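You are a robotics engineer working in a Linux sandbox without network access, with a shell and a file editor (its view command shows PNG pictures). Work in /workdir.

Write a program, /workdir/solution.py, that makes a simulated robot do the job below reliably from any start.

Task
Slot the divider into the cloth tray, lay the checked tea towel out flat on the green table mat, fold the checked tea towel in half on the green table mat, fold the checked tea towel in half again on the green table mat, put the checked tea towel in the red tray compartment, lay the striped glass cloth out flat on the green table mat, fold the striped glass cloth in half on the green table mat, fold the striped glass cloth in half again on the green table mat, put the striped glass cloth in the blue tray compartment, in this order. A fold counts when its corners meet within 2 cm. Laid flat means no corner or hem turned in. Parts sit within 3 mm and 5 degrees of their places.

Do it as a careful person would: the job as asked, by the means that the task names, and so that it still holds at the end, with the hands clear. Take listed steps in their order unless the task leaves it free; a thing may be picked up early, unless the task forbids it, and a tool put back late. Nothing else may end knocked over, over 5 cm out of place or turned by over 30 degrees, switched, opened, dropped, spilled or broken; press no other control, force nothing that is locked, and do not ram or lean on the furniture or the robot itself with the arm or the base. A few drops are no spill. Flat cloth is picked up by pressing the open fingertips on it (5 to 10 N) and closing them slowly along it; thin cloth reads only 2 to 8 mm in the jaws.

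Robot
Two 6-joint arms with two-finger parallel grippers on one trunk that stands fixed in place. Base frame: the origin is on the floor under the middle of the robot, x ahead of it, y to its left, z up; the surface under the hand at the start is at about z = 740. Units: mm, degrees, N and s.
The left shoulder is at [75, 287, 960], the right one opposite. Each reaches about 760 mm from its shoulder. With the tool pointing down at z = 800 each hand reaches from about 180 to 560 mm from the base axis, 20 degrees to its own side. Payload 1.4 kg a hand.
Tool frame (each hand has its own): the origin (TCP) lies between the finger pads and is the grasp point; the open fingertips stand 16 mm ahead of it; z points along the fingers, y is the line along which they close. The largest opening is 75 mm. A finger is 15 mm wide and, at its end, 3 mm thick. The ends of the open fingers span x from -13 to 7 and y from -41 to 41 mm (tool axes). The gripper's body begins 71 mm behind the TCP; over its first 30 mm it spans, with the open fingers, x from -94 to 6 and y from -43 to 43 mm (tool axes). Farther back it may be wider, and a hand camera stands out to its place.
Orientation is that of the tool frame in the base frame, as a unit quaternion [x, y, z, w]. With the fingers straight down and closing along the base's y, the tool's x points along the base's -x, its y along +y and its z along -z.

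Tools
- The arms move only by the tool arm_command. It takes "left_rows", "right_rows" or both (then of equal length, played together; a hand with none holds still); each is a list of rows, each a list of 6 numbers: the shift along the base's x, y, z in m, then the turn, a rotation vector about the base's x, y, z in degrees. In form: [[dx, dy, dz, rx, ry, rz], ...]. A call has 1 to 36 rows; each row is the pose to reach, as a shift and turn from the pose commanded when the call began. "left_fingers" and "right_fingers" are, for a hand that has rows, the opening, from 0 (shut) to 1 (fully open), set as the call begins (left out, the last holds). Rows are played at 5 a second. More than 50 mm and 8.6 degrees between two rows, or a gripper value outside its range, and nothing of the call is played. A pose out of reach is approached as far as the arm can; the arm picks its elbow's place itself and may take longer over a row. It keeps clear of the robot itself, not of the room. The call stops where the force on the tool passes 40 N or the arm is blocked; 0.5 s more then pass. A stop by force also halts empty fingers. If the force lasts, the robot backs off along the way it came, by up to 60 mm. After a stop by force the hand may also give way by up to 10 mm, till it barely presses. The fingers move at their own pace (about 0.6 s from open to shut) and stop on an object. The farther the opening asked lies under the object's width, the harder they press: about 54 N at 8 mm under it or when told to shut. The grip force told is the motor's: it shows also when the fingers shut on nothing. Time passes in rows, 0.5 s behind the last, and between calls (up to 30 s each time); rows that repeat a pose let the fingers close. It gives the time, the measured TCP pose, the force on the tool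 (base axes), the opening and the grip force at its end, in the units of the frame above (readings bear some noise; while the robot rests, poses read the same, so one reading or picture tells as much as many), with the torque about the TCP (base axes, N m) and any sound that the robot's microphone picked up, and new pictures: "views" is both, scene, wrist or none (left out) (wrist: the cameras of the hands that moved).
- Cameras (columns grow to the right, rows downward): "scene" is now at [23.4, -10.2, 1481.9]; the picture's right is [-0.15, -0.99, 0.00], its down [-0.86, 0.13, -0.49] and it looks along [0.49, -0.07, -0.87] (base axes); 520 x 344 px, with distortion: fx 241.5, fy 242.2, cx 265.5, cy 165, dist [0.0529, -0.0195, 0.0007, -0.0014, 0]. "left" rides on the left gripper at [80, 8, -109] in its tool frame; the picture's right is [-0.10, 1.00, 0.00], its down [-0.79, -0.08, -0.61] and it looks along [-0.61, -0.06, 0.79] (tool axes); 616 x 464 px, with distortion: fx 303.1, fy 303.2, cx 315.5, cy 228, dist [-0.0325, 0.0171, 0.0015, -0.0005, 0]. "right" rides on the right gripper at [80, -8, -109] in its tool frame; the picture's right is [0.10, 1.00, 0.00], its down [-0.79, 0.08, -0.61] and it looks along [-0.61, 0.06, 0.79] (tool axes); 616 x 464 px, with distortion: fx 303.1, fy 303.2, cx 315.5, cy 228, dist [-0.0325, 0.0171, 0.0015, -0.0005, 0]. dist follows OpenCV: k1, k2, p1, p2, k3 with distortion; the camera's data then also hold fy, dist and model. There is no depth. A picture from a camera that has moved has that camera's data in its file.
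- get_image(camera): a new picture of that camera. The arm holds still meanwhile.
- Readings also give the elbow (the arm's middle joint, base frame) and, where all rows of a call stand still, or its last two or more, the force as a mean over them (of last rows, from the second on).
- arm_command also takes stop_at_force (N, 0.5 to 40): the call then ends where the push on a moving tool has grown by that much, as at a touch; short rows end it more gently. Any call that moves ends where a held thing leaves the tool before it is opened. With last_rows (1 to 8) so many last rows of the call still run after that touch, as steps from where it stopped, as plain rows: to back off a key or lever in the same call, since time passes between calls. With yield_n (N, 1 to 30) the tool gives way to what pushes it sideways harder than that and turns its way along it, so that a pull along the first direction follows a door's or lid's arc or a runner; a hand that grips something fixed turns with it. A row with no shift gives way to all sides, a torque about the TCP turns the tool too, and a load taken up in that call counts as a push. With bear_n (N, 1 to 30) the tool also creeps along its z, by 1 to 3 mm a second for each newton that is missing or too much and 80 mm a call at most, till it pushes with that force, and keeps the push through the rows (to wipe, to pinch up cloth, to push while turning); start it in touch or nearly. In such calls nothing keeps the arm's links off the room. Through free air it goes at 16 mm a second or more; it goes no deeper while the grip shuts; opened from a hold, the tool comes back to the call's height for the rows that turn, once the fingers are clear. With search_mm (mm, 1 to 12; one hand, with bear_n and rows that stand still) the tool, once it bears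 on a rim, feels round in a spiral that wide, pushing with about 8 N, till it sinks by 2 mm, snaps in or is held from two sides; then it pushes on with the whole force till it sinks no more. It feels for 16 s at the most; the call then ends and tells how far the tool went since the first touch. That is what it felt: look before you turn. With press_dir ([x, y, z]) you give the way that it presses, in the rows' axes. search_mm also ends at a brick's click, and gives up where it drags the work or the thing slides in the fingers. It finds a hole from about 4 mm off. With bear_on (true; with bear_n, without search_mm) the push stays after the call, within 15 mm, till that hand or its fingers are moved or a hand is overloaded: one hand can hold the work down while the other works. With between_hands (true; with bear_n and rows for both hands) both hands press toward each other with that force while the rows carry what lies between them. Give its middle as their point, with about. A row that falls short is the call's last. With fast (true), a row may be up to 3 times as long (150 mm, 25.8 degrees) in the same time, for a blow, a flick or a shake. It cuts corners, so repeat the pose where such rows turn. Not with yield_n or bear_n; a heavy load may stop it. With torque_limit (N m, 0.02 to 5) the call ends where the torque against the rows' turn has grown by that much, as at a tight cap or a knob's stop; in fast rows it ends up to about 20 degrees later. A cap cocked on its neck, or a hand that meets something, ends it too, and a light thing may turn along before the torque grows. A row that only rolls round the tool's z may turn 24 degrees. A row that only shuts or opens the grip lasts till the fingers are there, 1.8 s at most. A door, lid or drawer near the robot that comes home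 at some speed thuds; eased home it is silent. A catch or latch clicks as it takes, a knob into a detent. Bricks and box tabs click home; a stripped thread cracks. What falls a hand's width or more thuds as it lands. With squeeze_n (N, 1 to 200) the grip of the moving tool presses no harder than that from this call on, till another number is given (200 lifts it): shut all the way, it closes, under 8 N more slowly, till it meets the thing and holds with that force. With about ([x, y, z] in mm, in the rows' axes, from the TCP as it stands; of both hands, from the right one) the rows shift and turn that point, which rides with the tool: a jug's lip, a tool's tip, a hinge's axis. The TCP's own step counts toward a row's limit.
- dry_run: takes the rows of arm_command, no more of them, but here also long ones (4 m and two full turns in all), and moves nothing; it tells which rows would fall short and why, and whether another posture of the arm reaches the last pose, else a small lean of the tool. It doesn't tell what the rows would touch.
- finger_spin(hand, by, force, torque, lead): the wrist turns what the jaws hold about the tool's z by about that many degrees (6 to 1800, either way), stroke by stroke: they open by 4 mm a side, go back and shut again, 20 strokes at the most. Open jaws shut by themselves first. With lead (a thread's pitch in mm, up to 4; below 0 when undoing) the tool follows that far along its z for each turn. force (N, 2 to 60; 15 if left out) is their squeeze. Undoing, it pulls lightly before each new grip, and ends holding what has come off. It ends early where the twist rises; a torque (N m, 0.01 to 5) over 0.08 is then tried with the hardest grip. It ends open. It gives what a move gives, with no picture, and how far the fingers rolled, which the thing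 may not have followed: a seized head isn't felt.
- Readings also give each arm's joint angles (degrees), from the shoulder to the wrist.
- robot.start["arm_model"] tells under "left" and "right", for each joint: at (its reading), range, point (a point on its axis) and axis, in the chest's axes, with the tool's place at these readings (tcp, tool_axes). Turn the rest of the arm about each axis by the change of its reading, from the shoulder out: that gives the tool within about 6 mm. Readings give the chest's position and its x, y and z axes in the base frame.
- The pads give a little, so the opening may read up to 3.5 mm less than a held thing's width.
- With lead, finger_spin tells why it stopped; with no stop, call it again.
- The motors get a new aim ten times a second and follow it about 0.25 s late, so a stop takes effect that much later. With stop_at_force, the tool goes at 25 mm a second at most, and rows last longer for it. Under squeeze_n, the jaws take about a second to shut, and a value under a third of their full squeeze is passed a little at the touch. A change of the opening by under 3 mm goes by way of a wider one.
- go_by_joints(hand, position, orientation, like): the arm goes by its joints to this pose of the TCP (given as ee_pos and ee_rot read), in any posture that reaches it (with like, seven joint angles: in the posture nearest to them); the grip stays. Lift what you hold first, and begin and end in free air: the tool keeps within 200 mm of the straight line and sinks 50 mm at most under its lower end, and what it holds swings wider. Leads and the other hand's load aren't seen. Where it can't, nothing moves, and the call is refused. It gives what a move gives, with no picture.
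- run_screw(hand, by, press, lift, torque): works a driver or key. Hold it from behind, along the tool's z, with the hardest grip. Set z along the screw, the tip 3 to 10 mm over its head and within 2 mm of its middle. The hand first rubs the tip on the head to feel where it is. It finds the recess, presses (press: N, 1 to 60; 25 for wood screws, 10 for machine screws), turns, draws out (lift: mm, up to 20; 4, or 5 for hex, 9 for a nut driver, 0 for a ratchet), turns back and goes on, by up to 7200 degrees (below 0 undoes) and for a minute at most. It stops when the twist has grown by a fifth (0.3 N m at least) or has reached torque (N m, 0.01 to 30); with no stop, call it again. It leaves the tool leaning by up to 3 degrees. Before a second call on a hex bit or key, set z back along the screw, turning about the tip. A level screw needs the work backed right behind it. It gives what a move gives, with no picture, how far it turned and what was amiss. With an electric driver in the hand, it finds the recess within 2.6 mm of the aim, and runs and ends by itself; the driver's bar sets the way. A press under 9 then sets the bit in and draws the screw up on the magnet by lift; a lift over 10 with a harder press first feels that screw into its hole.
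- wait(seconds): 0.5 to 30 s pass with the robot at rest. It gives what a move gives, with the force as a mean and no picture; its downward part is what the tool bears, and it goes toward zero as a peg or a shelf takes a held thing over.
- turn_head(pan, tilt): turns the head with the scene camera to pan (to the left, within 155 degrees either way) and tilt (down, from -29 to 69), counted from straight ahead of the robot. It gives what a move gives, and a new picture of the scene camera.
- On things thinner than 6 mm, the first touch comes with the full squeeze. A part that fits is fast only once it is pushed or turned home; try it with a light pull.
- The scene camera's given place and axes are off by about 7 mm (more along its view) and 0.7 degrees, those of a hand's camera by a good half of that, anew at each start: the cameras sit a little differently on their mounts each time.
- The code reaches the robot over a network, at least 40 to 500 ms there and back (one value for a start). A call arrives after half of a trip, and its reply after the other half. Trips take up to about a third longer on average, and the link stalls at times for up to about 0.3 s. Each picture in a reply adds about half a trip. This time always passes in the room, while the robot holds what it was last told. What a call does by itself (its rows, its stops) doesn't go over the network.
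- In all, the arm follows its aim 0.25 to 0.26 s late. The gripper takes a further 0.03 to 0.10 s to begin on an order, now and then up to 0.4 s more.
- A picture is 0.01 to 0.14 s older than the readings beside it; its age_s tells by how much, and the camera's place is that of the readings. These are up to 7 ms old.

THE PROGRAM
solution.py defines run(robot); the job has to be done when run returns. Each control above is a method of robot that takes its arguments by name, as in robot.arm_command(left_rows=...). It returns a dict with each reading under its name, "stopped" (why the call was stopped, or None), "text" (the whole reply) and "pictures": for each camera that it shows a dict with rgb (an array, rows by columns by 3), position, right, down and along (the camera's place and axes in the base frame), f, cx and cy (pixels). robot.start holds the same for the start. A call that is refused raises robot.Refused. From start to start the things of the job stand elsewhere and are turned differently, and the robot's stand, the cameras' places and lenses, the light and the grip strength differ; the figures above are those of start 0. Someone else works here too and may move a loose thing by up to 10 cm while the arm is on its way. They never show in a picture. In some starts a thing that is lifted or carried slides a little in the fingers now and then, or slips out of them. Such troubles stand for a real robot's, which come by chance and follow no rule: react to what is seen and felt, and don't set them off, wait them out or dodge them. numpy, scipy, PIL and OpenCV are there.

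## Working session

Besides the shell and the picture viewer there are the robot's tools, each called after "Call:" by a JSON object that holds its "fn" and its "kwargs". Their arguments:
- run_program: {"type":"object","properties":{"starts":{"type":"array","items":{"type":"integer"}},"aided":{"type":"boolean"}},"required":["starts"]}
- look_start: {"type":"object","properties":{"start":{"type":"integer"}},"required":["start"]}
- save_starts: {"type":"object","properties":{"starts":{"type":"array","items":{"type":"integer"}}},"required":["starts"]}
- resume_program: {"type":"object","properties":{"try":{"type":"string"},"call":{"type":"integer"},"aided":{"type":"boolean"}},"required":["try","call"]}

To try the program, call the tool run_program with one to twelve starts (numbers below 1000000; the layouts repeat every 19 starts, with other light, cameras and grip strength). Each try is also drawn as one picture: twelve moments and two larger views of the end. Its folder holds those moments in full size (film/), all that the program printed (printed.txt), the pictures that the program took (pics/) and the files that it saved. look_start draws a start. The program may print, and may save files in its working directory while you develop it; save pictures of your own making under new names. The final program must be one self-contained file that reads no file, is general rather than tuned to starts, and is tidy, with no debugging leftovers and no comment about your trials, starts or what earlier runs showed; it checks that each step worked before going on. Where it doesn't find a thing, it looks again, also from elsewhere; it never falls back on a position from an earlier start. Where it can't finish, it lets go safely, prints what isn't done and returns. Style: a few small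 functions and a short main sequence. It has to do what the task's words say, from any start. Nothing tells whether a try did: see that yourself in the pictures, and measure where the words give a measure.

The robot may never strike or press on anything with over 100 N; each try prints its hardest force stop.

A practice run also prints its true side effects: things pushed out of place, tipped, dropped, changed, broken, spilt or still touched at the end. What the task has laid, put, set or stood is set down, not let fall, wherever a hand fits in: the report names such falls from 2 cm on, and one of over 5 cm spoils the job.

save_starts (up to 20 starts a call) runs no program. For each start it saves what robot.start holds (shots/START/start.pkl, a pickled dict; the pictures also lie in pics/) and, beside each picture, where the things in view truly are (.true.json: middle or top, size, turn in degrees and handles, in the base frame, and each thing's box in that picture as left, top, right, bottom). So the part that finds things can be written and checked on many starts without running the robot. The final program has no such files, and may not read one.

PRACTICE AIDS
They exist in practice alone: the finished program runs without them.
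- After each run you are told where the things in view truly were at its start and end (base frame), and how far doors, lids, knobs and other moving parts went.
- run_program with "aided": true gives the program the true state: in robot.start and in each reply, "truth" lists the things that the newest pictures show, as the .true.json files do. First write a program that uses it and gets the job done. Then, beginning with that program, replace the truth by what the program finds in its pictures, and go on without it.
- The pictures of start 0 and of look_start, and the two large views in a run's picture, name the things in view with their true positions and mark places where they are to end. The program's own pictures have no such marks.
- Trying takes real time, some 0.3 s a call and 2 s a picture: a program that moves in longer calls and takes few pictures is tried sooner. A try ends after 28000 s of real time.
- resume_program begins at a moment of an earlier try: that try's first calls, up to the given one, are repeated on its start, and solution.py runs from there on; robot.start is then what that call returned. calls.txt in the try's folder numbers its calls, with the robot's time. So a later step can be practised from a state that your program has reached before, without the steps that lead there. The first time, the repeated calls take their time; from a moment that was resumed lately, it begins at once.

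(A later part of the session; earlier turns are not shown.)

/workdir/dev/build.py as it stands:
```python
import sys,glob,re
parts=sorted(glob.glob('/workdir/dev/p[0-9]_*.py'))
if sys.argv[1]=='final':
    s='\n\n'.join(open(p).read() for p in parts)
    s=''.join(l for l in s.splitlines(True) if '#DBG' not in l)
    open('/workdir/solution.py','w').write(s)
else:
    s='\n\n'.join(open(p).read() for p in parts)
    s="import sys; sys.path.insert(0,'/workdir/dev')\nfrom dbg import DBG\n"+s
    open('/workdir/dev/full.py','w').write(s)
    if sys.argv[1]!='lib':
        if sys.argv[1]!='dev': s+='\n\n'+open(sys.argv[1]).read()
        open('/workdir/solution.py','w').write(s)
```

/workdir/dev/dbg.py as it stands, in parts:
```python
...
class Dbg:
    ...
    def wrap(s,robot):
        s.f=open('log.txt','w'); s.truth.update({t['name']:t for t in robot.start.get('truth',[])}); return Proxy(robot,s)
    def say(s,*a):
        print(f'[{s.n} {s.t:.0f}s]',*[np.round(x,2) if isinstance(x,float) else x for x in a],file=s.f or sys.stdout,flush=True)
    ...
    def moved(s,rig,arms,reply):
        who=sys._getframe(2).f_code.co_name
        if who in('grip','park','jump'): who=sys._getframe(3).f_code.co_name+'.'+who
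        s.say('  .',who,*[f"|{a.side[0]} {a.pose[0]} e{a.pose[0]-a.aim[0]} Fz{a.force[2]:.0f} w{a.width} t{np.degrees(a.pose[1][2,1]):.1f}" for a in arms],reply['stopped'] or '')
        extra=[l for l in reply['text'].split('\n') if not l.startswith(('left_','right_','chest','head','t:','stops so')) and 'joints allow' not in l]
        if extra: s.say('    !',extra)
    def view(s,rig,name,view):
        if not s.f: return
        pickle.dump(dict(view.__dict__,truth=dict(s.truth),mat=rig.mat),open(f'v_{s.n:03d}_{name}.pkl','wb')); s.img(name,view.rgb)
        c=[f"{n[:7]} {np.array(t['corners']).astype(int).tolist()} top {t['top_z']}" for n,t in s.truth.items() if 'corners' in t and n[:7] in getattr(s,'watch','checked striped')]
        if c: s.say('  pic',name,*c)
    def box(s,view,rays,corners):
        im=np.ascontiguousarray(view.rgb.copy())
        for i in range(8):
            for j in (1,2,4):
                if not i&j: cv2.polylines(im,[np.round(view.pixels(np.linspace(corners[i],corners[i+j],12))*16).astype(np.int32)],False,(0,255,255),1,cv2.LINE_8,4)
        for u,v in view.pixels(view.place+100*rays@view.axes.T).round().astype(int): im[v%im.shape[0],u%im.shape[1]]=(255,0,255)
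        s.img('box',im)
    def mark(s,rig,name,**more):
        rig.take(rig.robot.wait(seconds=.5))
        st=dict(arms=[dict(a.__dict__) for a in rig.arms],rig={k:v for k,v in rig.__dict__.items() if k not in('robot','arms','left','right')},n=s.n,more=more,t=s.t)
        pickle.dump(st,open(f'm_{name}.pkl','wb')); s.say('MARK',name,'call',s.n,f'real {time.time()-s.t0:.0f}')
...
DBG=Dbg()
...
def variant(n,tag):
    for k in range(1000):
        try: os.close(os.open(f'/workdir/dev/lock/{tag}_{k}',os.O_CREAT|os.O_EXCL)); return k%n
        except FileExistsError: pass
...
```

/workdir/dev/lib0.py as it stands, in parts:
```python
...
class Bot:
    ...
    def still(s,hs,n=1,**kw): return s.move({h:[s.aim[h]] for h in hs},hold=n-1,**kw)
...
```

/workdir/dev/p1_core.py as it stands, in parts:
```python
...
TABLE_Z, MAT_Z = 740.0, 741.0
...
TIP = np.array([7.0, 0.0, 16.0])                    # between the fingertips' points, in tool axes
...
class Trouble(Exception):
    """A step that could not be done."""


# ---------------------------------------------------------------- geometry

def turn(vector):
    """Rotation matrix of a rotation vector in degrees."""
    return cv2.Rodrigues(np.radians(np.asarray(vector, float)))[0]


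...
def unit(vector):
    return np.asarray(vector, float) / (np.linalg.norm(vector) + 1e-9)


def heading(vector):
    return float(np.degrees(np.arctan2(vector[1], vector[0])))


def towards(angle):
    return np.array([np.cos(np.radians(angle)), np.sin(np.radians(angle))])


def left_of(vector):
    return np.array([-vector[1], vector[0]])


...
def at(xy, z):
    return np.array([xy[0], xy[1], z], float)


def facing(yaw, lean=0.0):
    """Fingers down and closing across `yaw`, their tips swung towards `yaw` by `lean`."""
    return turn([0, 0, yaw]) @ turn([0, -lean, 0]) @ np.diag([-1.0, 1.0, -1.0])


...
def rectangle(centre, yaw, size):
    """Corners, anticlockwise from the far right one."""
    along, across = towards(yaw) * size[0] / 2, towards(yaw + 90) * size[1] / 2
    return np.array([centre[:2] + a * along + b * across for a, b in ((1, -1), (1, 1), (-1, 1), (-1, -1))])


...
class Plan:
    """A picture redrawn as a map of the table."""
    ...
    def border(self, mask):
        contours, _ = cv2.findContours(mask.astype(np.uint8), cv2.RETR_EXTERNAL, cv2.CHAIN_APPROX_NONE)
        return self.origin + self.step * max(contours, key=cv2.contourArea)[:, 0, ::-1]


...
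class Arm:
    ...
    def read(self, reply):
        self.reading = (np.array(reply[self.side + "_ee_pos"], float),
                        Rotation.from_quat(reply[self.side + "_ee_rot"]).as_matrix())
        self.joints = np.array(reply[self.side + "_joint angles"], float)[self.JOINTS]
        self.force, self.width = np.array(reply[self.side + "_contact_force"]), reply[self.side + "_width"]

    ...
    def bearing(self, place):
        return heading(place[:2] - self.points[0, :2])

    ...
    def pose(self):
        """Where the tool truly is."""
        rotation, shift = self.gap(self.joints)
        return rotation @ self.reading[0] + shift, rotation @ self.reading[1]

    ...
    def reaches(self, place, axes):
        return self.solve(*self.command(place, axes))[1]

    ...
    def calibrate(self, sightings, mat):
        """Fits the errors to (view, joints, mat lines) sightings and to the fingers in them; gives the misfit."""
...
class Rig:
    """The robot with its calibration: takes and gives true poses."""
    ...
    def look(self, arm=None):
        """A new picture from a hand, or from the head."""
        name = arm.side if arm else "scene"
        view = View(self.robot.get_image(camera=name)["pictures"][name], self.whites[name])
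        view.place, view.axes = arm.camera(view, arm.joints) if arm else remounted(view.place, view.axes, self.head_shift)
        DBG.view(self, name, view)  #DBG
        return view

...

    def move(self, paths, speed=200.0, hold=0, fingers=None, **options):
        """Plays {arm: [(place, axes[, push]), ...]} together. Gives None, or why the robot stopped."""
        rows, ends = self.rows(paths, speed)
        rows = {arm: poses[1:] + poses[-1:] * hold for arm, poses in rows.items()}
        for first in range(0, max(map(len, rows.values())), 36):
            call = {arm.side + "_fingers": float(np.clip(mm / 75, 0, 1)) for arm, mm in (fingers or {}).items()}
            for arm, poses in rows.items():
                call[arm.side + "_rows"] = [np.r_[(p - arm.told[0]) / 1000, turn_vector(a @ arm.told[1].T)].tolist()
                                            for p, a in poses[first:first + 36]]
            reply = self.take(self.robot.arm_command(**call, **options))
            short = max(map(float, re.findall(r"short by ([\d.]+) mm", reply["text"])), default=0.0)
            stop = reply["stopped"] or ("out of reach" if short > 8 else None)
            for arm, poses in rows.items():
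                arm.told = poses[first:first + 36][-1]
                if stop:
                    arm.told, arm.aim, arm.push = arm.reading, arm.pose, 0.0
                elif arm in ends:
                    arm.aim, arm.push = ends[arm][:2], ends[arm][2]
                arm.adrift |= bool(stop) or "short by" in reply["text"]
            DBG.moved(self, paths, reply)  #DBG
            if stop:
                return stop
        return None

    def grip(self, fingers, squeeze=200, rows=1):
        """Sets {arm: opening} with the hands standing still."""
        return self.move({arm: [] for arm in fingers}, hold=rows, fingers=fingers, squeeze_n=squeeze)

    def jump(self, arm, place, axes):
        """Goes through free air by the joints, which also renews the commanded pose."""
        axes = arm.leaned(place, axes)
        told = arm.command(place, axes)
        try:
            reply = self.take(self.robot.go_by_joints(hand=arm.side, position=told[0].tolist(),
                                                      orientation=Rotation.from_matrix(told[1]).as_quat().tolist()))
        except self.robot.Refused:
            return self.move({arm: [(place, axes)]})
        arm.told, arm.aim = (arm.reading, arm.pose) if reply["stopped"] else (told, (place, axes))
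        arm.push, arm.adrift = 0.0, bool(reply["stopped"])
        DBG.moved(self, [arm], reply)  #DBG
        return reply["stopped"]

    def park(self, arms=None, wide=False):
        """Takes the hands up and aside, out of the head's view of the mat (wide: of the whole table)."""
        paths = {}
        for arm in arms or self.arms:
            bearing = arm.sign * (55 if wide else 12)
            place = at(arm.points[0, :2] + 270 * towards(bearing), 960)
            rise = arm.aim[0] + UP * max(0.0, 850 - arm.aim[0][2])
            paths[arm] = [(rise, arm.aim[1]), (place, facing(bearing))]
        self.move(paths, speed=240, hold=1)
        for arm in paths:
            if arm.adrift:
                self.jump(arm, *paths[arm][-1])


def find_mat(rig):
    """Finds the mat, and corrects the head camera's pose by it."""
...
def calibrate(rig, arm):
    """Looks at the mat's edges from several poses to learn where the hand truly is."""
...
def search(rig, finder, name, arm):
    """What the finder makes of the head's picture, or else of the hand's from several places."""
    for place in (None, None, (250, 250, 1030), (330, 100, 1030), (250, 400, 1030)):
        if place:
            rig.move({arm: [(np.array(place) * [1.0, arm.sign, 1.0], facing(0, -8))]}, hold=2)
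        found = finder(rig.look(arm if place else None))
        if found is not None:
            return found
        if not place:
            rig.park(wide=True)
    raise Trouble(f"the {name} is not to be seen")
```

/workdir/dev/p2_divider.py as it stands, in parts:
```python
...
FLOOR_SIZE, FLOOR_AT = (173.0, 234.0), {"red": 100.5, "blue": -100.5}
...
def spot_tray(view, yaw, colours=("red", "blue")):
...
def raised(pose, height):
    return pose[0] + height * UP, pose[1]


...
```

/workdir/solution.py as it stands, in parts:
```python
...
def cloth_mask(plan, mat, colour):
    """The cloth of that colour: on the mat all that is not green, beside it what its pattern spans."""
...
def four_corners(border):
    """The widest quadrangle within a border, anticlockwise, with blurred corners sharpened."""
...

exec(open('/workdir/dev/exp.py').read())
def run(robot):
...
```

```bash
cd /workdir; python3 dev/rows.py 028 '_a.png|fetch|hung' 1.0; grep -h "pic\|see\|pinch.grip" runs/028_start*/log.txt | cut -c1-200
```

```text
(1107, 576)
[54 80s]   pic scene striped [[340, 432, 741], [304, 191, 741], [492, 191, 743], [501, 406, 745]] top 782.0
[54 80s] see a [[483.0, 186.0], [489.0, 402.0], [324.0, 414.0], [303.0, 182.0]] [216.4 165.2 233.3 179.9] 40120
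[58 94s]   . pinch.grip |l [469.4 208.9 757.7] e[ 4.3  1.8 -1.3] Fz6 w9.0 t0.7 
[59 96s]   . pinch.grip |l [469.2 208.1 757.6] e[ 4.1  0.9 -1.4] Fz7 w2.4 t0.8 
[64 109s]   pic scene striped [[328, -51, 742], [562, -112, 743], [617, 148, 744], [346, 200, 742]] top 763.0
[64 109s] see fetch [[570.0, -118.0], [620.0, 140.0], [342.0, 195.0], [327.0, -61.0]] [262.8 283.5 256.7 249.9] 69376
[68 122s]   . pinch.grip |l [361.2 163.1 760.1] e[  1.3 -10.2  -0. ] Fz6 w9.3 t-2.6 |r [348.1 -35.7 760.7] e[-0.6 13.1  0.6] Fz5 w3.8 t3.2 
[69 124s]   . pinch.grip |l [363.1 159.6 760.6] e[  3.2 -13.7   0.5] Fz4 w2.6 t-3.7 |r [348.7 -34.8 760.7] e[ 0.1 14.   0.6] Fz6 w2.6 t3.3 
[72 132s]   pic scene striped [[606, 69, 1066], [632, -173, 1009], [675, -176, 850], [644, 93, 843]] top 1079.0
[77 146s]   pic scene striped [[307, 53, 742], [337, -170, 751], [576, -189, 745], [567, 87, 744]] top 779.0
[77 146s] see hung [[588.0, -198.0], [566.0, 84.0], [304.0, 49.0], [344.0, -182.0]] [282.5 264.6 234.2 244.5] 69128
[54 67s]   pic scene striped [[340, 432, 741], [304, 191, 741], [492, 191, 743], [501, 406, 745]] top 782.0
[54 67s] see a [[482.0, 210.0], [485.0, 417.0], [312.0, 420.0], [299.0, 195.0]] [206.7 172.8 225.7 183.6] 40216
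[58 78s]   . pinch.grip |l [468.1 232.6 756.8] e[ 2.2  3.7 -2.2] Fz6 w12.0 t1.2 
[59 79s]   . pinch.grip |l [468.3 233.1 756.6] e[ 2.4  4.3 -2.4] Fz6 w8.7 t1.1 
[64 91s]   pic scene striped [[346, -62, 742], [577, -121, 743], [638, 135, 744], [368, 188, 742]] top 764.0
[64 91s] see fetch [[586.0, -110.0], [639.0, 149.0], [360.0, 198.0], [342.0, -50.0]] [263.9 283.2 248.8 251.3] 68092
[68 104s]   . pinch.grip |l [612.7 124.6 757.9] e[-2.7 -9.3 -2.5] Fz6 w2.6 t-1.6 |r [575.4 -80.3 755.7] e[-4.   6.2 -4.4] Fz7 w11.8 t1.4 
[69 106s]   . pinch.grip |l [612.8 124.6 757.9] e[-2.7 -9.3 -2.5] Fz7 w1.9 t-1.5 |r [574.2 -80.1 755.6] e[-5.1  6.4 -4.5] Fz5 w2.2 t0.9 
[72 113s]   pic scene striped [[277, -178, 977], [329, -152, 1069], [337, 70, 1062], [306, 91, 844]] top 1073.0
[77 125s]   pic scene striped [[338, -175, 742], [608, -186, 744], [646, 67, 745], [369, 103, 742]] top 755.0
[77 125s] see hung [[614.0, -178.0], [651.0, 81.0], [363.0, 115.0], [340.0, -172.0]] [262.  289.5 288.1 274.3] 79180
```

View /workdir/v.png

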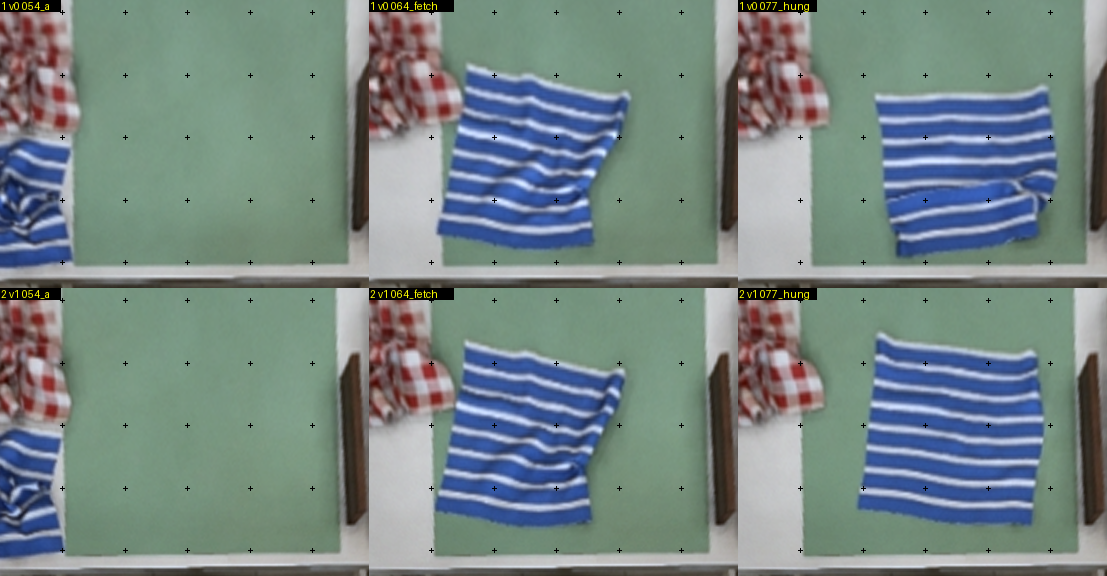

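```bash
cd /workdir; python3 - <<'E'
import re
p='dev/p1_core.py'; s=open(p).read()
s=s.replace('''    """A step that could not be done."""
''','''    """A step that could not be done."""


class Mishap(Exception):
    """A move or grasp that went wrong, after which the step may be tried again."""
''')
s=s.replace('''    def move(self, paths, speed=200.0, hold=0, fingers=None, **options):
        """Plays {arm: [(place, axes[, push]), ...]} together. Gives None, or why the robot stopped."""''','''    def play(self, paths, speed=200.0, hold=0, fingers=None, **options):
        """Plays {arm: [(place, axes[, push]), ...]} together. Gives None, or why the robot stopped."""''')
s=s.replace('''    def grip(self, fingers, squeeze=200, rows=1):
        """Sets {arm: opening} with the hands standing still."""
        return self.move(''','''    def move(self, paths, **options):
        if stop := self.play(paths, **options):
            raise Mishap(stop)

    def grip(self, fingers, squeeze=200, rows=1):
        """Sets {arm: opening} with the hands standing still."""
        self.play(''')
s=s.replace("return self.move({arm: [(place, axes)]})","return self.play({arm: [(place, axes)]})")
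s=s.replace("self.move(paths, speed=240, hold=1)","self.play(paths, speed=240, hold=1)")
s=s.replace("rig.move({arm: [(np.array(place)","rig.play({arm: [(np.array(place)")
open(p,'w').write(s)
p='dev/p2_divider.py'; s=open(p).read(); s=s.replace('rig.move(','rig.play('); open(p,'w').write(s)
p='dev/dbg.py'; s=open(p).read()
s=s.replace("""        who=sys._getframe(2).f_code.co_name
        if who in('grip','park','jump'): who=sys._getframe(3).f_code.co_name+'.'+who
""","""        k=2
        while sys._getframe(k).f_code.co_name in('move','carry','go','<lambda>'): k+=1
        who=sys._getframe(k).f_code.co_name
        if who in('grip','park','jump'): who=sys._getframe(k+1).f_code.co_name+'.'+who
""")
s=s.replace("""        if c: s.say('  pic',name,*c)
""","""        if c: s.say('  pic',name,*c)
    def gaps(s,dye):
        t=s.truth.get({'red':'checked tea towel','blue':'striped glass cloth'}[dye])
        if not t: return ''
        c=np.array(t['corners'])[:,:2]; d=np.linalg.norm(c[:,None]-c,axis=2)
        pr=min((((0,1),(2,3)),((0,3),(1,2))),key=lambda p:d[p[0]]+d[p[1]])
        return f"TRUE pairs {[(c[a]-c[b]).astype(int).tolist() for a,b in pr]} all {d.max():.0f} top {t['top_z']} c {c.astype(int).tolist()}"
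""")
open(p,'w').write(s)
E
cat > dev/p4_fold.py <<'E'
# ---------------------------------------------------------------- handling cloth

def tip(xy, height, axes, push=0.0):
    """A pose given by its fingertips and their height over the mat."""
    return at(xy, MAT_Z + height) - axes @ TIP, axes, push


def stance(arm, xy, yaw=None, lean=0):
    """The most upright axes, from that lean on, with both fingertips level that reach a spot on the table."""
    for tried in range(lean, 48, 3):
        axes = facing(arm.bearing(xy) if yaw is None else yaw, tried)
        if arm.reaches(*tip(xy, 0, axes)[:2]):
            return axes
    raise Mishap("a spot on the cloth is out of reach")


def rolled(arm, axes, angle):
    """The axes with the wrist swung to its own side, away from the other arm."""
    return turn([-arm.sign * angle, 0, 0]) @ axes


def touch(rig, spots, opening, push, roll=0):
    """Sets the open fingertips of {arm: (xy, axes)} on the cloth."""
    rig.move({arm: [tip(xy, 75, rolled(arm, axes, roll)), tip(xy, 25, axes)] for arm, (xy, axes) in spots.items()},
             fingers=dict.fromkeys(spots, opening), squeeze_n=200)
    rig.move({arm: [tip(xy, 8, axes)] for arm, (xy, axes) in spots.items()}, speed=50, hold=1)
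    aims = {arm: xy + (arm.aim[0] - arm.pose[0])[:2] for arm, (xy, _) in spots.items()}
    rig.move({arm: [tip(aims[arm], 2, axes, push)] for arm, (_, axes) in spots.items()}, speed=50, hold=1)


def check_hold(arms):
    if any(arm.width < 1.0 for arm in arms):
        raise Mishap("the fingers hold no cloth")


def pinch(rig, spots, opening=50, roll=0):
    touch(rig, spots, opening, 7, roll)
    rig.grip(dict.fromkeys(spots, 0), squeeze=6, rows=6)
    rig.grip(dict.fromkeys(spots, 0), squeeze=50)
    check_hold(spots)


def sweep_off(rig, ways):
    """Opens the fingers a little and draws them off the cloth, {arm: direction}, which lays the pinch flat."""
    rig.grip(dict.fromkeys(ways, 16))
    rig.move({arm: [(arm.aim[0] + at(35 * way, 1), arm.aim[1]), (arm.aim[0] + at(40 * way, 45), arm.aim[1])]
              for arm, way in ways.items()}, speed=60)


def inset(corners, k, depth):
    return corners[k] + depth * (unit(corners[(k + 1) % 4] - corners[k]) + unit(corners[k - 1] - corners[k]))


def matched(corners, goal):
    """The corners in the order of the goal's."""
    return max((np.roll(corners, k, 0) for k in range(4)), key=lambda c: ((c - c.mean(0)) * (goal - goal.mean(0))).sum())


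def fetch(rig, corners, goal, k=3, out=0):
    """Draws the cloth towards the goal by its leading corner, along its diagonal at the last."""
    start, end = inset(corners, k, 22), inset(goal, k, 20)
    bend = end + unit(goal.mean(0) - end) * np.linalg.norm(end - start) * 0.55
    if out:
        bend = np.array([start[0] + 15, -60])
    way = np.vstack([np.linspace(start, bend, 5)[1:], np.linspace(bend, end, 7)[1:]])
    arm = rig.left if np.linalg.norm(start - rig.right.points[0, :2]) > 590 else rig.right
    way = [xy for xy in way if np.linalg.norm(xy - arm.points[0, :2]) < 620]
    axes = stance(arm, start)
    pinch(rig, {arm: (start, axes)})
    rig.move({arm: [tip(start, 20, axes)] + [tip(xy, 25, axes) for xy in way] + [tip(way[-1], 4, axes)]}, speed=150, hold=1)
    rig.grip({arm: 40})


def stroke(rig, ways, push=4):
    """Slides the cloth under the fingertips, {arm: (from, to)}."""
    axes = {arm: stance(arm, max(way, key=lambda xy: np.linalg.norm(xy - arm.points[0, :2])), arm.bearing(way[0]))
            for arm, way in ways.items()}
    touch(rig, {arm: (way[0], axes[arm]) for arm, way in ways.items()}, 16, push)
    rig.move({arm: [tip(way[1], 0, axes[arm], push)] for arm, way in ways.items()}, speed=70, hold=1)
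    rig.move({arm: [tip(way[1], 40, axes[arm])] for arm, way in ways.items()}, speed=100)


def lay_by_crease(rig, spots, half, lay, rolls, opening):
    """Lifts the pinched crease till both halves hang, and lays them down trailing along `lay`."""
    middle = np.mean([xy for xy, _ in spots.values()], 0)

    def carry(*steps, **options):
        rig.move({arm: [tip(xy + ahead * half * lay + spread * unit(xy - middle), height, rolled(arm, axes, rolls[arm]))
                        for ahead, height, spread in steps] for arm, (xy, axes) in spots.items()}, **options)
        check_hold(spots)

    carry((0, 25, 0), (0, 50, 2), (0, half + 5, 2), (-0.45, half + 5, 2), speed=100, hold=3)
    carry((-0.32, 0.86 * half, 2), (0.35, 0.23 * half, 2), (0.6, 10, 2), (0.7, 5, 0), speed=80, hold=1)
    sweep_off(rig, dict.fromkeys(spots, lay))


def fold_sideways(rig, near, far, half, opening):
    """Folds along a crease that runs away from the robot; the far hand grips first and leans out of the way."""
    left, right, along = rig.left, rig.right, unit(far - near)
    near, far = near + 24 * along, far - 24 * along
    spots = {right: (far, stance(right, far, heading(along), 30)), left: (near, stance(left, near, heading(along), 24))}
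    pinch(rig, {right: spots[right]}, opening)
    rig.move({right: [tip(far, 5, spots[right][1]), tip(far, 8, rolled(right, spots[right][1], 30))]})
    pinch(rig, {left: spots[left]}, opening, roll=10)
    lay_by_crease(rig, spots, half, -left_of(along), {left: 15, right: 25}, opening)


def fold_crossways(rig, left_end, right_end, half, opening, depth=24):
    """Folds along a crease that runs across, with the hands facing each other."""
    along = unit(right_end - left_end)
    lean = 24 if np.linalg.norm(right_end - left_end) > 180 else 38
    spots = {arm: (xy, stance(arm, xy, heading(arm.sign * along), lean))
             for arm, xy in ((rig.left, left_end + depth * along), (rig.right, right_end - depth * along))}
    pinch(rig, spots, opening)
    lay_by_crease(rig, spots, half, -left_of(along), dict.fromkeys(spots, 0), opening)


def hang(rig, corners, goal, pair, yaw):
    """Lifts the cloth clear by two corners, stretches it and lays it down trailing."""
    ends = dict(zip(rig.arms, pair))
    lay = unit(goal[list(pair)].mean(0) - goal.mean(0))
    depth = 2 * np.linalg.norm(goal[list(pair)].mean(0) - goal.mean(0)) - 16
    spots = {arm: (inset(corners, k, 20), stance(arm, inset(corners, k, 20), -arm.sign * yaw, 12)) for arm, k in ends.items()}

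    def carry(*steps, **options):
        rig.move({arm: [tip(inset(goal, k, 20) - back * lay, height, spots[arm][1]) for back, height in steps]
                  for arm, k in ends.items()}, **options)
        check_hold(ends)

    pinch(rig, spots)
    rig.move({arm: [raised(arm.aim, 60)] for arm in ends}, speed=100)
    carry((0.5 * depth, depth + 30), (1.05 * depth, depth + 30), speed=150, hold=3)
    carry((0.9 * depth, 0.9 * depth), (0.25 * depth, 0.25 * depth), (0, 28), (0, 4), speed=100, hold=1)
    sweep_off(rig, {arm: unit(goal[k] - goal.mean(0)) for arm, k in ends.items()})
E
cat > dev/exp.py <<'E'
SIZES={'red':(300,400),'blue':(280,280)}
def see(rig,colour,name='top',goal=None):
    v=rig.look(); p=Plan(v); m=cloth_mask(p,rig.mat,colour); b=p.border(m); q=four_corners(b)
    q=matched(q,rig.mat); rig.border=b
    DBG.say('see',name,q.round().tolist(),np.linalg.norm(q-np.roll(q,-1,0),axis=1),m.sum()*4,'\n      ',name,DBG.gaps(colour)); DBG.top(v,name,res=1.6,box=(260,720,-290,300))
    return q
def cu_pose(arm,xy,yaw,d=200):
    for lean in range(-10,60,4):
        ax=facing(yaw,lean); cam=ax@arm.mount[1]
        place=at(xy,MAT_Z)-cam@unit([0,-0.2,1])*d-ax@arm.mount[0]
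        if arm.reaches(place,ax): break
    return place,ax
def close_ups(rig,jobs,name='cu',r=55,d=200,res=.5):
    rig.play({a:[raised(a.aim,40),cu_pose(a,xy,a.bearing(xy),d)] for a,xy in jobs.items()},hold=2,fingers={a:75 for a in jobs})
    for a,xy in jobs.items(): DBG.top(rig.look(a),name+a.side[0],res=res,z=743,box=(int(xy[0])-r,int(xy[0])+r,int(xy[1])-r,int(xy[1])+r))
def place_for(rig,size,q=None):
    c=rig.mat_centre+(size[0]/2-280+28)*towards(rig.mat_yaw)+[0,-5]; yaw=rig.mat_yaw
    if q is not None:
        room=(440-size[1])/6
        c=c+np.clip(q.mean(0)-c,[-8,-room],[14,room]); d=q[0]+q[1]-q[2]-q[3]-left_of(q[1]+q[2]-q[0]-q[3])
        yaw+=np.clip(wrap(heading(d)-yaw),-min(4,room/3),min(4,room/3))
    return rectangle(c,yaw,size)
def smooth(rig,colour,n=4):
    L,R=rig.arms
    for i in range(n+1):
        q=see(rig,colour,'sm'); T=place_for(rig,SIZES[colour],q); d=T-q
        if np.linalg.norm(d,axis=1).max()<8 or i==n: break
        out=(d*(T-T.mean(0))).sum(1)/250
        kl,kr=max(((2,3),(1,0),(1,3),(2,0)),key=lambda p:np.linalg.norm(d[list(p)],axis=1).sum()+out[list(p)].sum())
        way=lambda k:(inset(q,k,25),inset(T,k,23)+unit(d[k])*min(5,np.linalg.norm(d[k])/2))
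        stroke(rig,{L:way(kl),R:way(kr)}); rig.park()
    return q
def ends_of(rig,a,b):
    u=unit(b-a); d=rig.border-a; t=(d@u)[np.abs(d@left_of(u))<10]
    return a+u*(t.min()+2),a+u*(t.max()-2)
def fold1(rig,q,o=44):
    fold_sideways(rig,*ends_of(rig,(q[2]+q[3])/2,(q[0]+q[1])/2),np.linalg.norm(q[1]+q[2]-q[0]-q[3])/4,o)
def fold2(rig,q,o=44,depth=24):
    fold_crossways(rig,*ends_of(rig,(q[1]+q[2])/2,(q[0]+q[3])/2),np.linalg.norm(q[0]+q[1]-q[2]-q[3])/4,o,depth)
def fold2one(rig,q,o=44):
    R=rig.right; xy=q.mean(0); lay=unit(q[2]+q[3]-q[0]-q[1]); spots={R:(xy,stance(R,xy,heading(lay)-90))}
    pinch(rig,spots,o); lay_by_crease(rig,spots,np.linalg.norm(q[0]+q[1]-q[2]-q[3])/4,lay,{R:0},o)
def begin(robot):
    rig=Rig(DBG.wrap(robot)); DBG.watch=''
    rig.park(wide=True); find_mat(rig)
    for a in rig.arms: calibrate(rig,a); rig.park(wide=True)
    DBG.mark(rig,'cal'); return rig
def put(rig,q,tray,colour,mode):
    R=rig.right; c=(tray[0]+tray[1][:,0]*FLOOR_AT[colour])[:2]; yaw=heading(tray[1][:,0])
    size=np.linalg.norm(q[0]+q[1]-q[2]-q[3])/2,np.linalg.norm(q[1]+q[2]-q[0]-q[3])/2
    G=rectangle(c,yaw,size); u=unit(q[0]+q[1]-q[2]-q[3]); y0=heading(u)
    w={'right':[.5,0,0,.5],'left':[0,.5,.5,0],'near':[0,0,.5,.5],'corner':[0,0,0,1],'open':[0,1,0,0]}[mode]
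    def spot(p): e=np.dot(w,p); return e+unit(p.mean(0)-e)*(34 if max(w)==1 else 28)
    a,b=spot(q),spot(G); lay=unit(b-c); L=np.linalg.norm(b-c)*2+28
    hy={'right':0,'left':0,'near':90,'corner':-40,'open':-40}[mode]
    ax=stance(R,a,y0+hy); bx=turn([0,0,yaw-y0])@ax
    pinch(rig,{R:(a,ax)},50)
    if mode=='right':
        rig.move({R:[tip(a,20,ax),tip(a+50*lay,75,ax),tip(b-100*lay,70,bx),tip(b,55,bx),tip(b,25,bx)]},speed=90,hold=1)
    else:
        rig.move({R:[tip(a,20,ax),tip(q.mean(0),L+70,ax),tip(b-lay*(L-20),L+70,bx)]},speed=120,hold=3); DBG.shot(rig)
        rig.move({R:[tip(b-lay*(L-20),L+5,bx),tip(b-lay*L*.3,L*.35,bx),tip(b,30,bx),tip(b,18,bx)]},speed=80,hold=1)
    rig.grip({R:30}); rig.move({R:[raised(R.aim,70)]},speed=80)
    close_ups(rig,{R:c},'put',r=135,d=270,res=1.); DBG.say('put',DBG.gaps(colour))
E
cat > dev/e9.py <<'E'
exec(open('/workdir/dev/exp.py').read())
def run(robot):
    V=DBG.variant(10,'d'); rig=begin(robot); L,R=rig.arms; DBG.say('VARIANT',V)
    colour=['red','blue'][V%2]; T=place_for(rig,SIZES[colour]); tray=spot_tray(rig.look(),0)
    fetch(rig,see(rig,colour,'a'),T+([20,25] if colour=='red' else [0,0]),3,V%4==0); rig.park()
    hang(rig,see(rig,colour,'fetch'),T,(2,3),[0,45][V//2%2]); rig.park()
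    q=smooth(rig,colour); DBG.mark(rig,'flat',tray=tray)
    o=[38,46][V//2%2]
    fold1(rig,q,o); rig.park(); q=see(rig,colour,'half'); DBG.mark(rig,'half',tray=tray)
    if V in(3,7): fold2one(rig,q,o)
    else: fold2(rig,q,o,24 if colour=='red' else 18)
    rig.park(); q=see(rig,colour,'quarter'); DBG.mark(rig,'quarter',tray=tray)
    close_ups(rig,{R:q.mean(0)},'cuq',r=135,d=270,res=1.)
    put(rig,q,tray,colour,['right','left','near','corner','open'][V//2])
E
python3 dev/build.py dev/e9.py; python3 -c "import ast;ast.parse(open('/workdir/solution.py').read())"
```

```text
(no output)
```

Call:
{"fn": "run_program", "kwargs": {"starts": [0,1,2,3,4,5,6,7,9,10], "aided": true}}

```text
start 0: the program crashed; ended at 109 s after 69 calls; force stops 0; side effects: striped cloth is still touched; picture: runs/029_start0/film.png
truly, at the start (base frame, mm): cloth tray middle [504.0, -421.0, 760.0], turned -90.0 degrees; tray divider middle [436.0, -261.0, 766.0], turned 0.0 degrees; checked tea towel middle [607.0, 301.0, 754.0]; green table mat top [575.0, -30.0, 741.0], turned -90.0 degrees; red tray compartment top [602.0, -421.0, 746.0], turned -90.0 degrees; striped glass cloth middle [398.0, 305.0, 750.0]; blue tray compartment top [406.0, -421.0, 746.0], turned -90.0 degrees
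truly, at the end (base frame, mm): cloth tray middle [504.0, -421.0, 760.0], turned -90.0 degrees; tray divider middle [436.0, -261.0, 766.0], turned 0.0 degrees; checked tea towel middle [607.0, 300.0, 754.0]; green table mat top [575.0, -30.0, 741.0], turned -90.0 degrees; red tray compartment top [602.0, -421.0, 746.0], turned -90.0 degrees; striped glass cloth middle [388.0, -18.0, 744.0]; blue tray compartment top [406.0, -421.0, 746.0], turned -90.0 degrees
Traceback (most recent call last):
  File "solution.py", line 937, in run
    hang(rig,see(rig,colour,'fetch'),T,(2,3),[0,45][V//2%2]); rig.park()
    ~~~~^^^^^^^^^^^^^^^^^^^^^^^^^^^^^^^^^^^^^^^^^^^^^^^^^^^^
  File "solution.py", line 925, in hang
    pinch(rig, spots)
    ~~~~~^^^^^^^^^^^^
  File "solution.py", line 835, in pinch
    check_hold(spots)
    ~~~~~~~~~~^^^^^^^
  File "solution.py", line 828, in check_hold
    raise Mishap("the fingers hold no cloth")
<run_path>.Mishap: the fingers hold no cloth

start 1: the program ran to its end; ended at 351 s after 150 calls; force stops 0; side effects: none; picture: runs/029_start1/film.png
truly, at the start (base frame, mm): cloth tray middle [502.0, -422.0, 760.0], turned -91.0 degrees; tray divider middle [465.0, -266.0, 766.0], turned -3.0 degrees; checked tea towel middle [607.0, 301.0, 754.0]; green table mat top [575.0, -30.0, 741.0], turned -90.0 degrees; red tray compartment top [600.0, -423.0, 746.0], turned -91.0 degrees; striped glass cloth middle [398.0, 305.0, 750.0]; blue tray compartment top [404.0, -420.0, 746.0], turned -91.0 degrees
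truly, at the end (base frame, mm): cloth tray middle [502.0, -422.0, 760.0], turned -91.0 degrees; tray divider middle [465.0, -269.0, 766.0], turned -1.0 degrees; checked tea towel middle [576.0, -415.0, 757.0]; green table mat top [575.0, -30.0, 741.0], turned -90.0 degrees; red tray compartment top [600.0, -423.0, 746.0], turned -91.0 degrees; striped glass cloth middle [399.0, 302.0, 750.0]; blue tray compartment top [404.0, -420.0, 746.0], turned -91.0 degrees; shortbread box middle [505.0, -660.0, 756.0], turned 3.0 degrees; lemon curd jar middle [385.0, -660.0, 766.0], turned -90.0 degrees; fudge box middle [490.0, -750.0, 755.0], turned -4.0 degrees; plum jam jar middle [375.0, -755.0, 766.0], turned -90.0 degrees

start 2: the program crashed; ended at 109 s after 69 calls; force stops 0; side effects: striped cloth is still touched; picture: runs/029_start2/film.png
truly, at the start (base frame, mm): cloth tray middle [505.0, -430.0, 760.0], turned -90.0 degrees; tray divider middle [456.0, -264.0, 766.0], turned 2.0 degrees; checked tea towel middle [607.0, 301.0, 754.0]; green table mat top [575.0, -30.0, 741.0], turned -90.0 degrees; red tray compartment top [603.0, -430.0, 746.0], turned -90.0 degrees; striped glass cloth middle [398.0, 305.0, 750.0]; blue tray compartment top [407.0, -430.0, 746.0], turned -90.0 degrees; lemon curd jar middle [385.0, -660.0, 766.0], turned -90.0 degrees; plum jam jar middle [375.0, -755.0, 766.0], turned -90.0 degrees; shortbread box middle [505.0, -660.0, 756.0], turned 3.0 degrees; fudge box middle [490.0, -750.0, 755.0], turned -4.0 degrees
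truly, at the end (base frame, mm): cloth tray middle [505.0, -430.0, 760.0], turned -90.0 degrees; tray divider middle [456.0, -264.0, 766.0], turned 2.0 degrees; checked tea towel middle [608.0, 300.0, 754.0]; green table mat top [575.0, -30.0, 741.0], turned -90.0 degrees; red tray compartment top [603.0, -430.0, 746.0], turned -90.0 degrees; striped glass cloth middle [384.0, -26.0, 742.0]; blue tray compartment top [407.0, -430.0, 746.0], turned -90.0 degrees
Traceback (most recent call last):
  File "solution.py", line 937, in run
    hang(rig,see(rig,colour,'fetch'),T,(2,3),[0,45][V//2%2]); rig.park()
    ~~~~^^^^^^^^^^^^^^^^^^^^^^^^^^^^^^^^^^^^^^^^^^^^^^^^^^^^
  File "solution.py", line 925, in hang
    pinch(rig, spots)
    ~~~~~^^^^^^^^^^^^
  File "solution.py", line 835, in pinch
    check_hold(spots)
    ~~~~~~~~~~^^^^^^^
  File "solution.py", line 828, in check_hold
    raise Mishap("the fingers hold no cloth")
<run_path>.Mishap: the fingers hold no cloth

start 3: the program ran to its end; ended at 341 s after 149 calls; force stops 0; side effects: none; picture: runs/029_start3/film.png
truly, at the start (base frame, mm): cloth tray middle [505.0, -430.0, 760.0], turned -90.0 degrees; tray divider middle [501.0, -266.0, 766.0], turned -2.0 degrees; checked tea towel middle [607.0, 301.0, 754.0]; green table mat top [575.0, -30.0, 741.0], turned -90.0 degrees; red tray compartment top [603.0, -430.0, 746.0], turned -90.0 degrees; striped glass cloth middle [398.0, 305.0, 750.0]; blue tray compartment top [407.0, -430.0, 746.0], turned -90.0 degrees; lemon curd jar middle [385.0, -660.0, 766.0], turned -90.0 degrees; plum jam jar middle [375.0, -755.0, 766.0], turned -90.0 degrees; shortbread box middle [505.0, -660.0, 756.0], turned 3.0 degrees; fudge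 box middle [490.0, -750.0, 755.0], turned -4.0 degrees
truly, at the end (base frame, mm): cloth tray middle [505.0, -430.0, 760.0], turned -90.0 degrees; tray divider middle [501.0, -266.0, 766.0], turned -2.0 degrees; checked tea towel middle [611.0, -439.0, 760.0]; green table mat top [575.0, -30.0, 741.0], turned -90.0 degrees; red tray compartment top [603.0, -430.0, 746.0], turned -90.0 degrees; striped glass cloth middle [399.0, 302.0, 750.0]; blue tray compartment top [407.0, -430.0, 746.0], turned -90.0 degrees; shortbread box middle [505.0, -660.0, 756.0], turned 3.0 degrees; lemon curd jar middle [385.0, -660.0, 766.0], turned -90.0 degrees; fudge box middle [490.0, -750.0, 755.0], turned -4.0 degrees; plum jam jar middle [375.0, -755.0, 766.0], turned -90.0 degrees
truly, parts that move: brown carton left top flap turns from 90 (shut) to 0 (open) degrees: 0 at the start, 0 to 0 on the way, 0 at the end; brown carton left wall turns from 90 (shut) to 0 (open) degrees: 2 at the start, 2 to 2 on the way, 2 at the end; brown carton front top flap turns from 90 (shut) to 0 (open) degrees: 0 at the start, 0 to 0 on the way, 0 at the end; brown carton left bottom flap turns from 90 (shut) to 0 (open) degrees: 0 at the start, 0 to 0 on the way, 0 at the end

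start 4: the program crashed; ended at 109 s after 69 calls; force stops 0; side effects: striped cloth is still touched; picture: runs/029_start4/film.png
truly, at the start (base frame, mm): cloth tray middle [499.0, -427.0, 760.0], turned -89.0 degrees; tray divider middle [570.0, -261.0, 766.0], turned -1.0 degrees; checked tea towel middle [607.0, 301.0, 754.0]; green table mat top [575.0, -30.0, 741.0], turned -90.0 degrees; red tray compartment top [597.0, -425.0, 746.0], turned -89.0 degrees; striped glass cloth middle [397.0, 305.0, 750.0]; blue tray compartment top [401.0, -428.0, 746.0], turned -89.0 degrees; lemon curd jar middle [385.0, -660.0, 766.0], turned -90.0 degrees; plum jam jar middle [375.0, -755.0, 766.0], turned -90.0 degrees; shortbread box middle [505.0, -660.0, 756.0], turned 3.0 degrees; fudge box middle [490.0, -750.0, 755.0], turned -4.0 degrees
truly, at the end (base frame, mm): cloth tray middle [499.0, -427.0, 760.0], turned -89.0 degrees; tray divider middle [570.0, -261.0, 766.0], turned -1.0 degrees; checked tea towel middle [608.0, 300.0, 754.0]; green table mat top [575.0, -30.0, 741.0], turned -90.0 degrees; striped glass cloth middle [387.0, -2.0, 743.0]; blue tray compartment top [401.0, -428.0, 746.0], turned -89.0 degrees
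Traceback (most recent call last):
  File "solution.py", line 937, in run
    hang(rig,see(rig,colour,'fetch'),T,(2,3),[0,45][V//2%2]); rig.park()
    ~~~~^^^^^^^^^^^^^^^^^^^^^^^^^^^^^^^^^^^^^^^^^^^^^^^^^^^^
  File "solution.py", line 925, in hang
    pinch(rig, spots)
    ~~~~~^^^^^^^^^^^^
  File "solution.py", line 835, in pinch
    check_hold(spots)
    ~~~~~~~~~~^^^^^^^
  File "solution.py", line 828, in check_hold
    raise Mishap("the fingers hold no cloth")
<run_path>.Mishap: the fingers hold no cloth

start 5: the program ran to its end; ended at 301 s after 147 calls; force stops 0; side effects: none; picture: runs/029_start5/film.png
truly, at the start (base frame, mm): cloth tray middle [537.0, -426.0, 760.0], turned -89.0 degrees; tray divider middle [466.0, -266.0, 766.0], turned -1.0 degrees; checked tea towel middle [607.0, 301.0, 754.0]; green table mat top [575.0, -30.0, 741.0], turned -90.0 degrees; red tray compartment top [635.0, -424.0, 746.0], turned -89.0 degrees; striped glass cloth middle [398.0, 305.0, 750.0]; blue tray compartment top [439.0, -429.0, 746.0], turned -89.0 degrees; lemon curd jar middle [385.0, -660.0, 766.0], turned -90.0 degrees; plum jam jar middle [375.0, -755.0, 766.0], turned -90.0 degrees; shortbread box middle [505.0, -660.0, 756.0], turned 3.0 degrees; fudge box middle [490.0, -750.0, 755.0], turned -4.0 degrees; brown carton left bottom flap middle [400.0, -905.0, 748.0], turned to 0.0 degrees (shut 90.0, open 0.0)
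truly, at the end (base frame, mm): cloth tray middle [537.0, -426.0, 760.0], turned -89.0 degrees; tray divider middle [466.0, -284.0, 766.0], turned 1.0 degrees; checked tea towel middle [644.0, -400.0, 762.0]; green table mat top [575.0, -30.0, 741.0], turned -90.0 degrees; striped glass cloth middle [399.0, 303.0, 750.0]; blue tray compartment top [439.0, -429.0, 746.0], turned -89.0 degrees; shortbread box middle [505.0, -660.0, 756.0], turned 3.0 degrees; lemon curd jar middle [385.0, -660.0, 766.0], turned -90.0 degrees; fudge box middle [490.0, -750.0, 755.0], turned -4.0 degrees; plum jam jar middle [375.0, -755.0, 766.0], turned -90.0 degrees
truly, parts that move: brown carton left bottom flap turns from 90 (shut) to 0 (open) degrees: 0 at the start, 0 to 0 on the way, 0 at the end; brown carton left top flap turns from 90 (shut) to 0 (open) degrees: 0 at the start, 0 to 0 on the way, 0 at the end; brown carton left wall turns from 90 (shut) to 0 (open) degrees: 2 at the start, 2 to 2 on the way, 2 at the end

start 6: the program crashed; ended at 104 s after 69 calls; force stops 0; side effects: striped cloth is still touched; picture: runs/029_start6/film.png
truly, at the start (base frame, mm): cloth tray middle [505.0, -422.0, 760.0], turned -91.0 degrees; tray divider middle [475.0, -267.0, 766.0], turned 0.0 degrees; checked tea towel middle [607.0, 301.0, 754.0]; green table mat top [575.0, -30.0, 741.0], turned -90.0 degrees; red tray compartment top [603.0, -424.0, 746.0], turned -91.0 degrees; striped glass cloth middle [397.0, 305.0, 750.0]; blue tray compartment top [407.0, -419.0, 746.0], turned -91.0 degrees; lemon curd jar middle [385.0, -660.0, 766.0], turned -90.0 degrees; plum jam jar middle [375.0, -755.0, 766.0], turned -90.0 degrees; shortbread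 box middle [505.0, -660.0, 756.0], turned 3.0 degrees; fudge box middle [490.0, -750.0, 755.0], turned -4.0 degrees
truly, at the end (base frame, mm): cloth tray middle [505.0, -422.0, 760.0], turned -91.0 degrees; tray divider middle [475.0, -267.0, 766.0], turned 0.0 degrees; checked tea towel middle [606.0, 300.0, 754.0]; green table mat top [575.0, -30.0, 741.0], turned -90.0 degrees; red tray compartment top [603.0, -424.0, 746.0], turned -91.0 degrees; striped glass cloth middle [388.0, -2.0, 744.0]; blue tray compartment top [407.0, -419.0, 746.0], turned -91.0 degrees
Traceback (most recent call last):
  File "solution.py", line 937, in run
    hang(rig,see(rig,colour,'fetch'),T,(2,3),[0,45][V//2%2]); rig.park()
    ~~~~^^^^^^^^^^^^^^^^^^^^^^^^^^^^^^^^^^^^^^^^^^^^^^^^^^^^
  File "solution.py", line 925, in hang
    pinch(rig, spots)
    ~~~~~^^^^^^^^^^^^
  File "solution.py", line 835, in pinch
    check_hold(spots)
    ~~~~~~~~~~^^^^^^^
  File "solution.py", line 828, in check_hold
    raise Mishap("the fingers hold no cloth")
<run_path>.Mishap: the fingers hold no cloth

start 7: the program crashed; ended at 111 s after 69 calls; force stops 0; side effects: striped cloth is still touched; picture: runs/029_start7/film.png
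truly, at the start (base frame, mm): cloth tray middle [523.0, -425.0, 760.0], turned -89.0 degrees; tray divider middle [465.0, -271.0, 766.0], turned 2.0 degrees; checked tea towel middle [607.0, 301.0, 754.0]; green table mat top [575.0, -30.0, 741.0], turned -90.0 degrees; red tray compartment top [621.0, -424.0, 746.0], turned -89.0 degrees; striped glass cloth middle [398.0, 305.0, 750.0]; blue tray compartment top [425.0, -426.0, 746.0], turned -89.0 degrees; lemon curd jar middle [385.0, -660.0, 766.0], turned -90.0 degrees; plum jam jar middle [375.0, -755.0, 766.0], turned -90.0 degrees; shortbread box middle [505.0, -660.0, 756.0], turned 3.0 degrees; fudge box middle [490.0, -750.0, 755.0], turned -4.0 degrees
truly, at the end (base frame, mm): cloth tray middle [523.0, -425.0, 760.0], turned -89.0 degrees; tray divider middle [465.0, -271.0, 766.0], turned 2.0 degrees; checked tea towel middle [606.0, 299.0, 754.0]; green table mat top [575.0, -30.0, 741.0], turned -90.0 degrees; red tray compartment top [621.0, -424.0, 746.0], turned -89.0 degrees; striped glass cloth middle [387.0, -9.0, 743.0]; blue tray compartment top [425.0, -426.0, 746.0], turned -89.0 degrees
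Traceback (most recent call last):
  File "solution.py", line 937, in run
    hang(rig,see(rig,colour,'fetch'),T,(2,3),[0,45][V//2%2]); rig.park()
    ~~~~^^^^^^^^^^^^^^^^^^^^^^^^^^^^^^^^^^^^^^^^^^^^^^^^^^^^
  File "solution.py", line 925, in hang
    pinch(rig, spots)
    ~~~~~^^^^^^^^^^^^
  File "solution.py", line 835, in pinch
    check_hold(spots)
    ~~~~~~~~~~^^^^^^^
  File "solution.py", line 828, in check_hold
    raise Mishap("the fingers hold no cloth")
<run_path>.Mishap: the fingers hold no cloth

start 9: the program ran to its end; ended at 267 s after 129 calls; force stops 0; side effects: none; picture: runs/029_start9/film.png
truly, at the start (base frame, mm): cloth tray middle [559.0, -422.0, 760.0], turned -90.0 degrees; tray divider middle [475.0, -267.0, 766.0], turned 0.0 degrees; checked tea towel middle [607.0, 301.0, 754.0]; green table mat top [575.0, -30.0, 741.0], turned -90.0 degrees; red tray compartment top [657.0, -421.0, 746.0], turned -90.0 degrees; striped glass cloth middle [398.0, 305.0, 750.0]; blue tray compartment top [461.0, -422.0, 746.0], turned -90.0 degrees; lemon curd jar middle [385.0, -660.0, 766.0], turned -90.0 degrees; plum jam jar middle [375.0, -755.0, 766.0], turned -90.0 degrees; shortbread box middle [505.0, -660.0, 756.0], turned 3.0 degrees; fudge box middle [490.0, -750.0, 755.0], turned -4.0 degrees
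truly, at the end (base frame, mm): cloth tray middle [559.0, -422.0, 760.0], turned -90.0 degrees; tray divider middle [475.0, -267.0, 766.0], turned 0.0 degrees; checked tea towel middle [683.0, -411.0, 762.0]; green table mat top [575.0, -30.0, 741.0], turned -90.0 degrees; red tray compartment top [657.0, -421.0, 746.0], turned -90.0 degrees; striped glass cloth middle [398.0, 302.0, 750.0]; blue tray compartment top [461.0, -422.0, 746.0], turned -90.0 degrees; shortbread box middle [505.0, -660.0, 756.0], turned 3.0 degrees; lemon curd jar middle [385.0, -660.0, 766.0], turned -90.0 degrees; fudge box middle [490.0, -750.0, 755.0], turned -4.0 degrees; plum jam jar middle [375.0, -755.0, 766.0], turned -90.0 degrees

start 10: the program crashed; ended at 250 s after 128 calls; force stops 0; side effects: checked towel is still touched; picture: runs/029_start10/film.png
truly, at the start (base frame, mm): cloth tray middle [544.0, -428.0, 760.0], turned -89.0 degrees; tray divider middle [487.0, -264.0, 766.0], turned 3.0 degrees; checked tea towel middle [607.0, 301.0, 754.0]; green table mat top [575.0, -30.0, 741.0], turned -90.0 degrees; red tray compartment top [642.0, -427.0, 746.0], turned -89.0 degrees; striped glass cloth middle [398.0, 305.0, 750.0]; blue tray compartment top [446.0, -430.0, 746.0], turned -89.0 degrees; lemon curd jar middle [385.0, -660.0, 766.0], turned -90.0 degrees; plum jam jar middle [375.0, -755.0, 766.0], turned -90.0 degrees; shortbread box middle [505.0, -660.0, 756.0], turned 3.0 degrees; fudge box middle [490.0, -750.0, 755.0], turned -4.0 degrees
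truly, at the end (base frame, mm): cloth tray middle [544.0, -428.0, 760.0], turned -89.0 degrees; tray divider middle [487.0, -264.0, 766.0], turned 3.0 degrees; checked tea towel middle [464.0, -117.0, 747.0]; green table mat top [575.0, -30.0, 741.0], turned -90.0 degrees; red tray compartment top [642.0, -427.0, 746.0], turned -89.0 degrees; striped glass cloth middle [401.0, 301.0, 750.0]; blue tray compartment top [446.0, -430.0, 746.0], turned -89.0 degrees
Traceback (most recent call last):
  File "solution.py", line 942, in run
    else: fold2(rig,q,o,24 if colour=='red' else 18)
          ~~~~~^^^^^^^^^^^^^^^^^^^^^^^^^^^^^^^^^^^^^
  File "<string>", line 39, in fold2
  File "solution.py", line 909, in fold_crossways
    pinch(rig, spots, opening)
    ~~~~~^^^^^^^^^^^^^^^^^^^^^
  File "solution.py", line 835, in pinch
    check_hold(spots)
    ~~~~~~~~~~^^^^^^^
  File "solution.py", line 828, in check_hold
    raise Mishap("the fingers hold no cloth")
<run_path>.Mishap: the fingers hold no cloth
```

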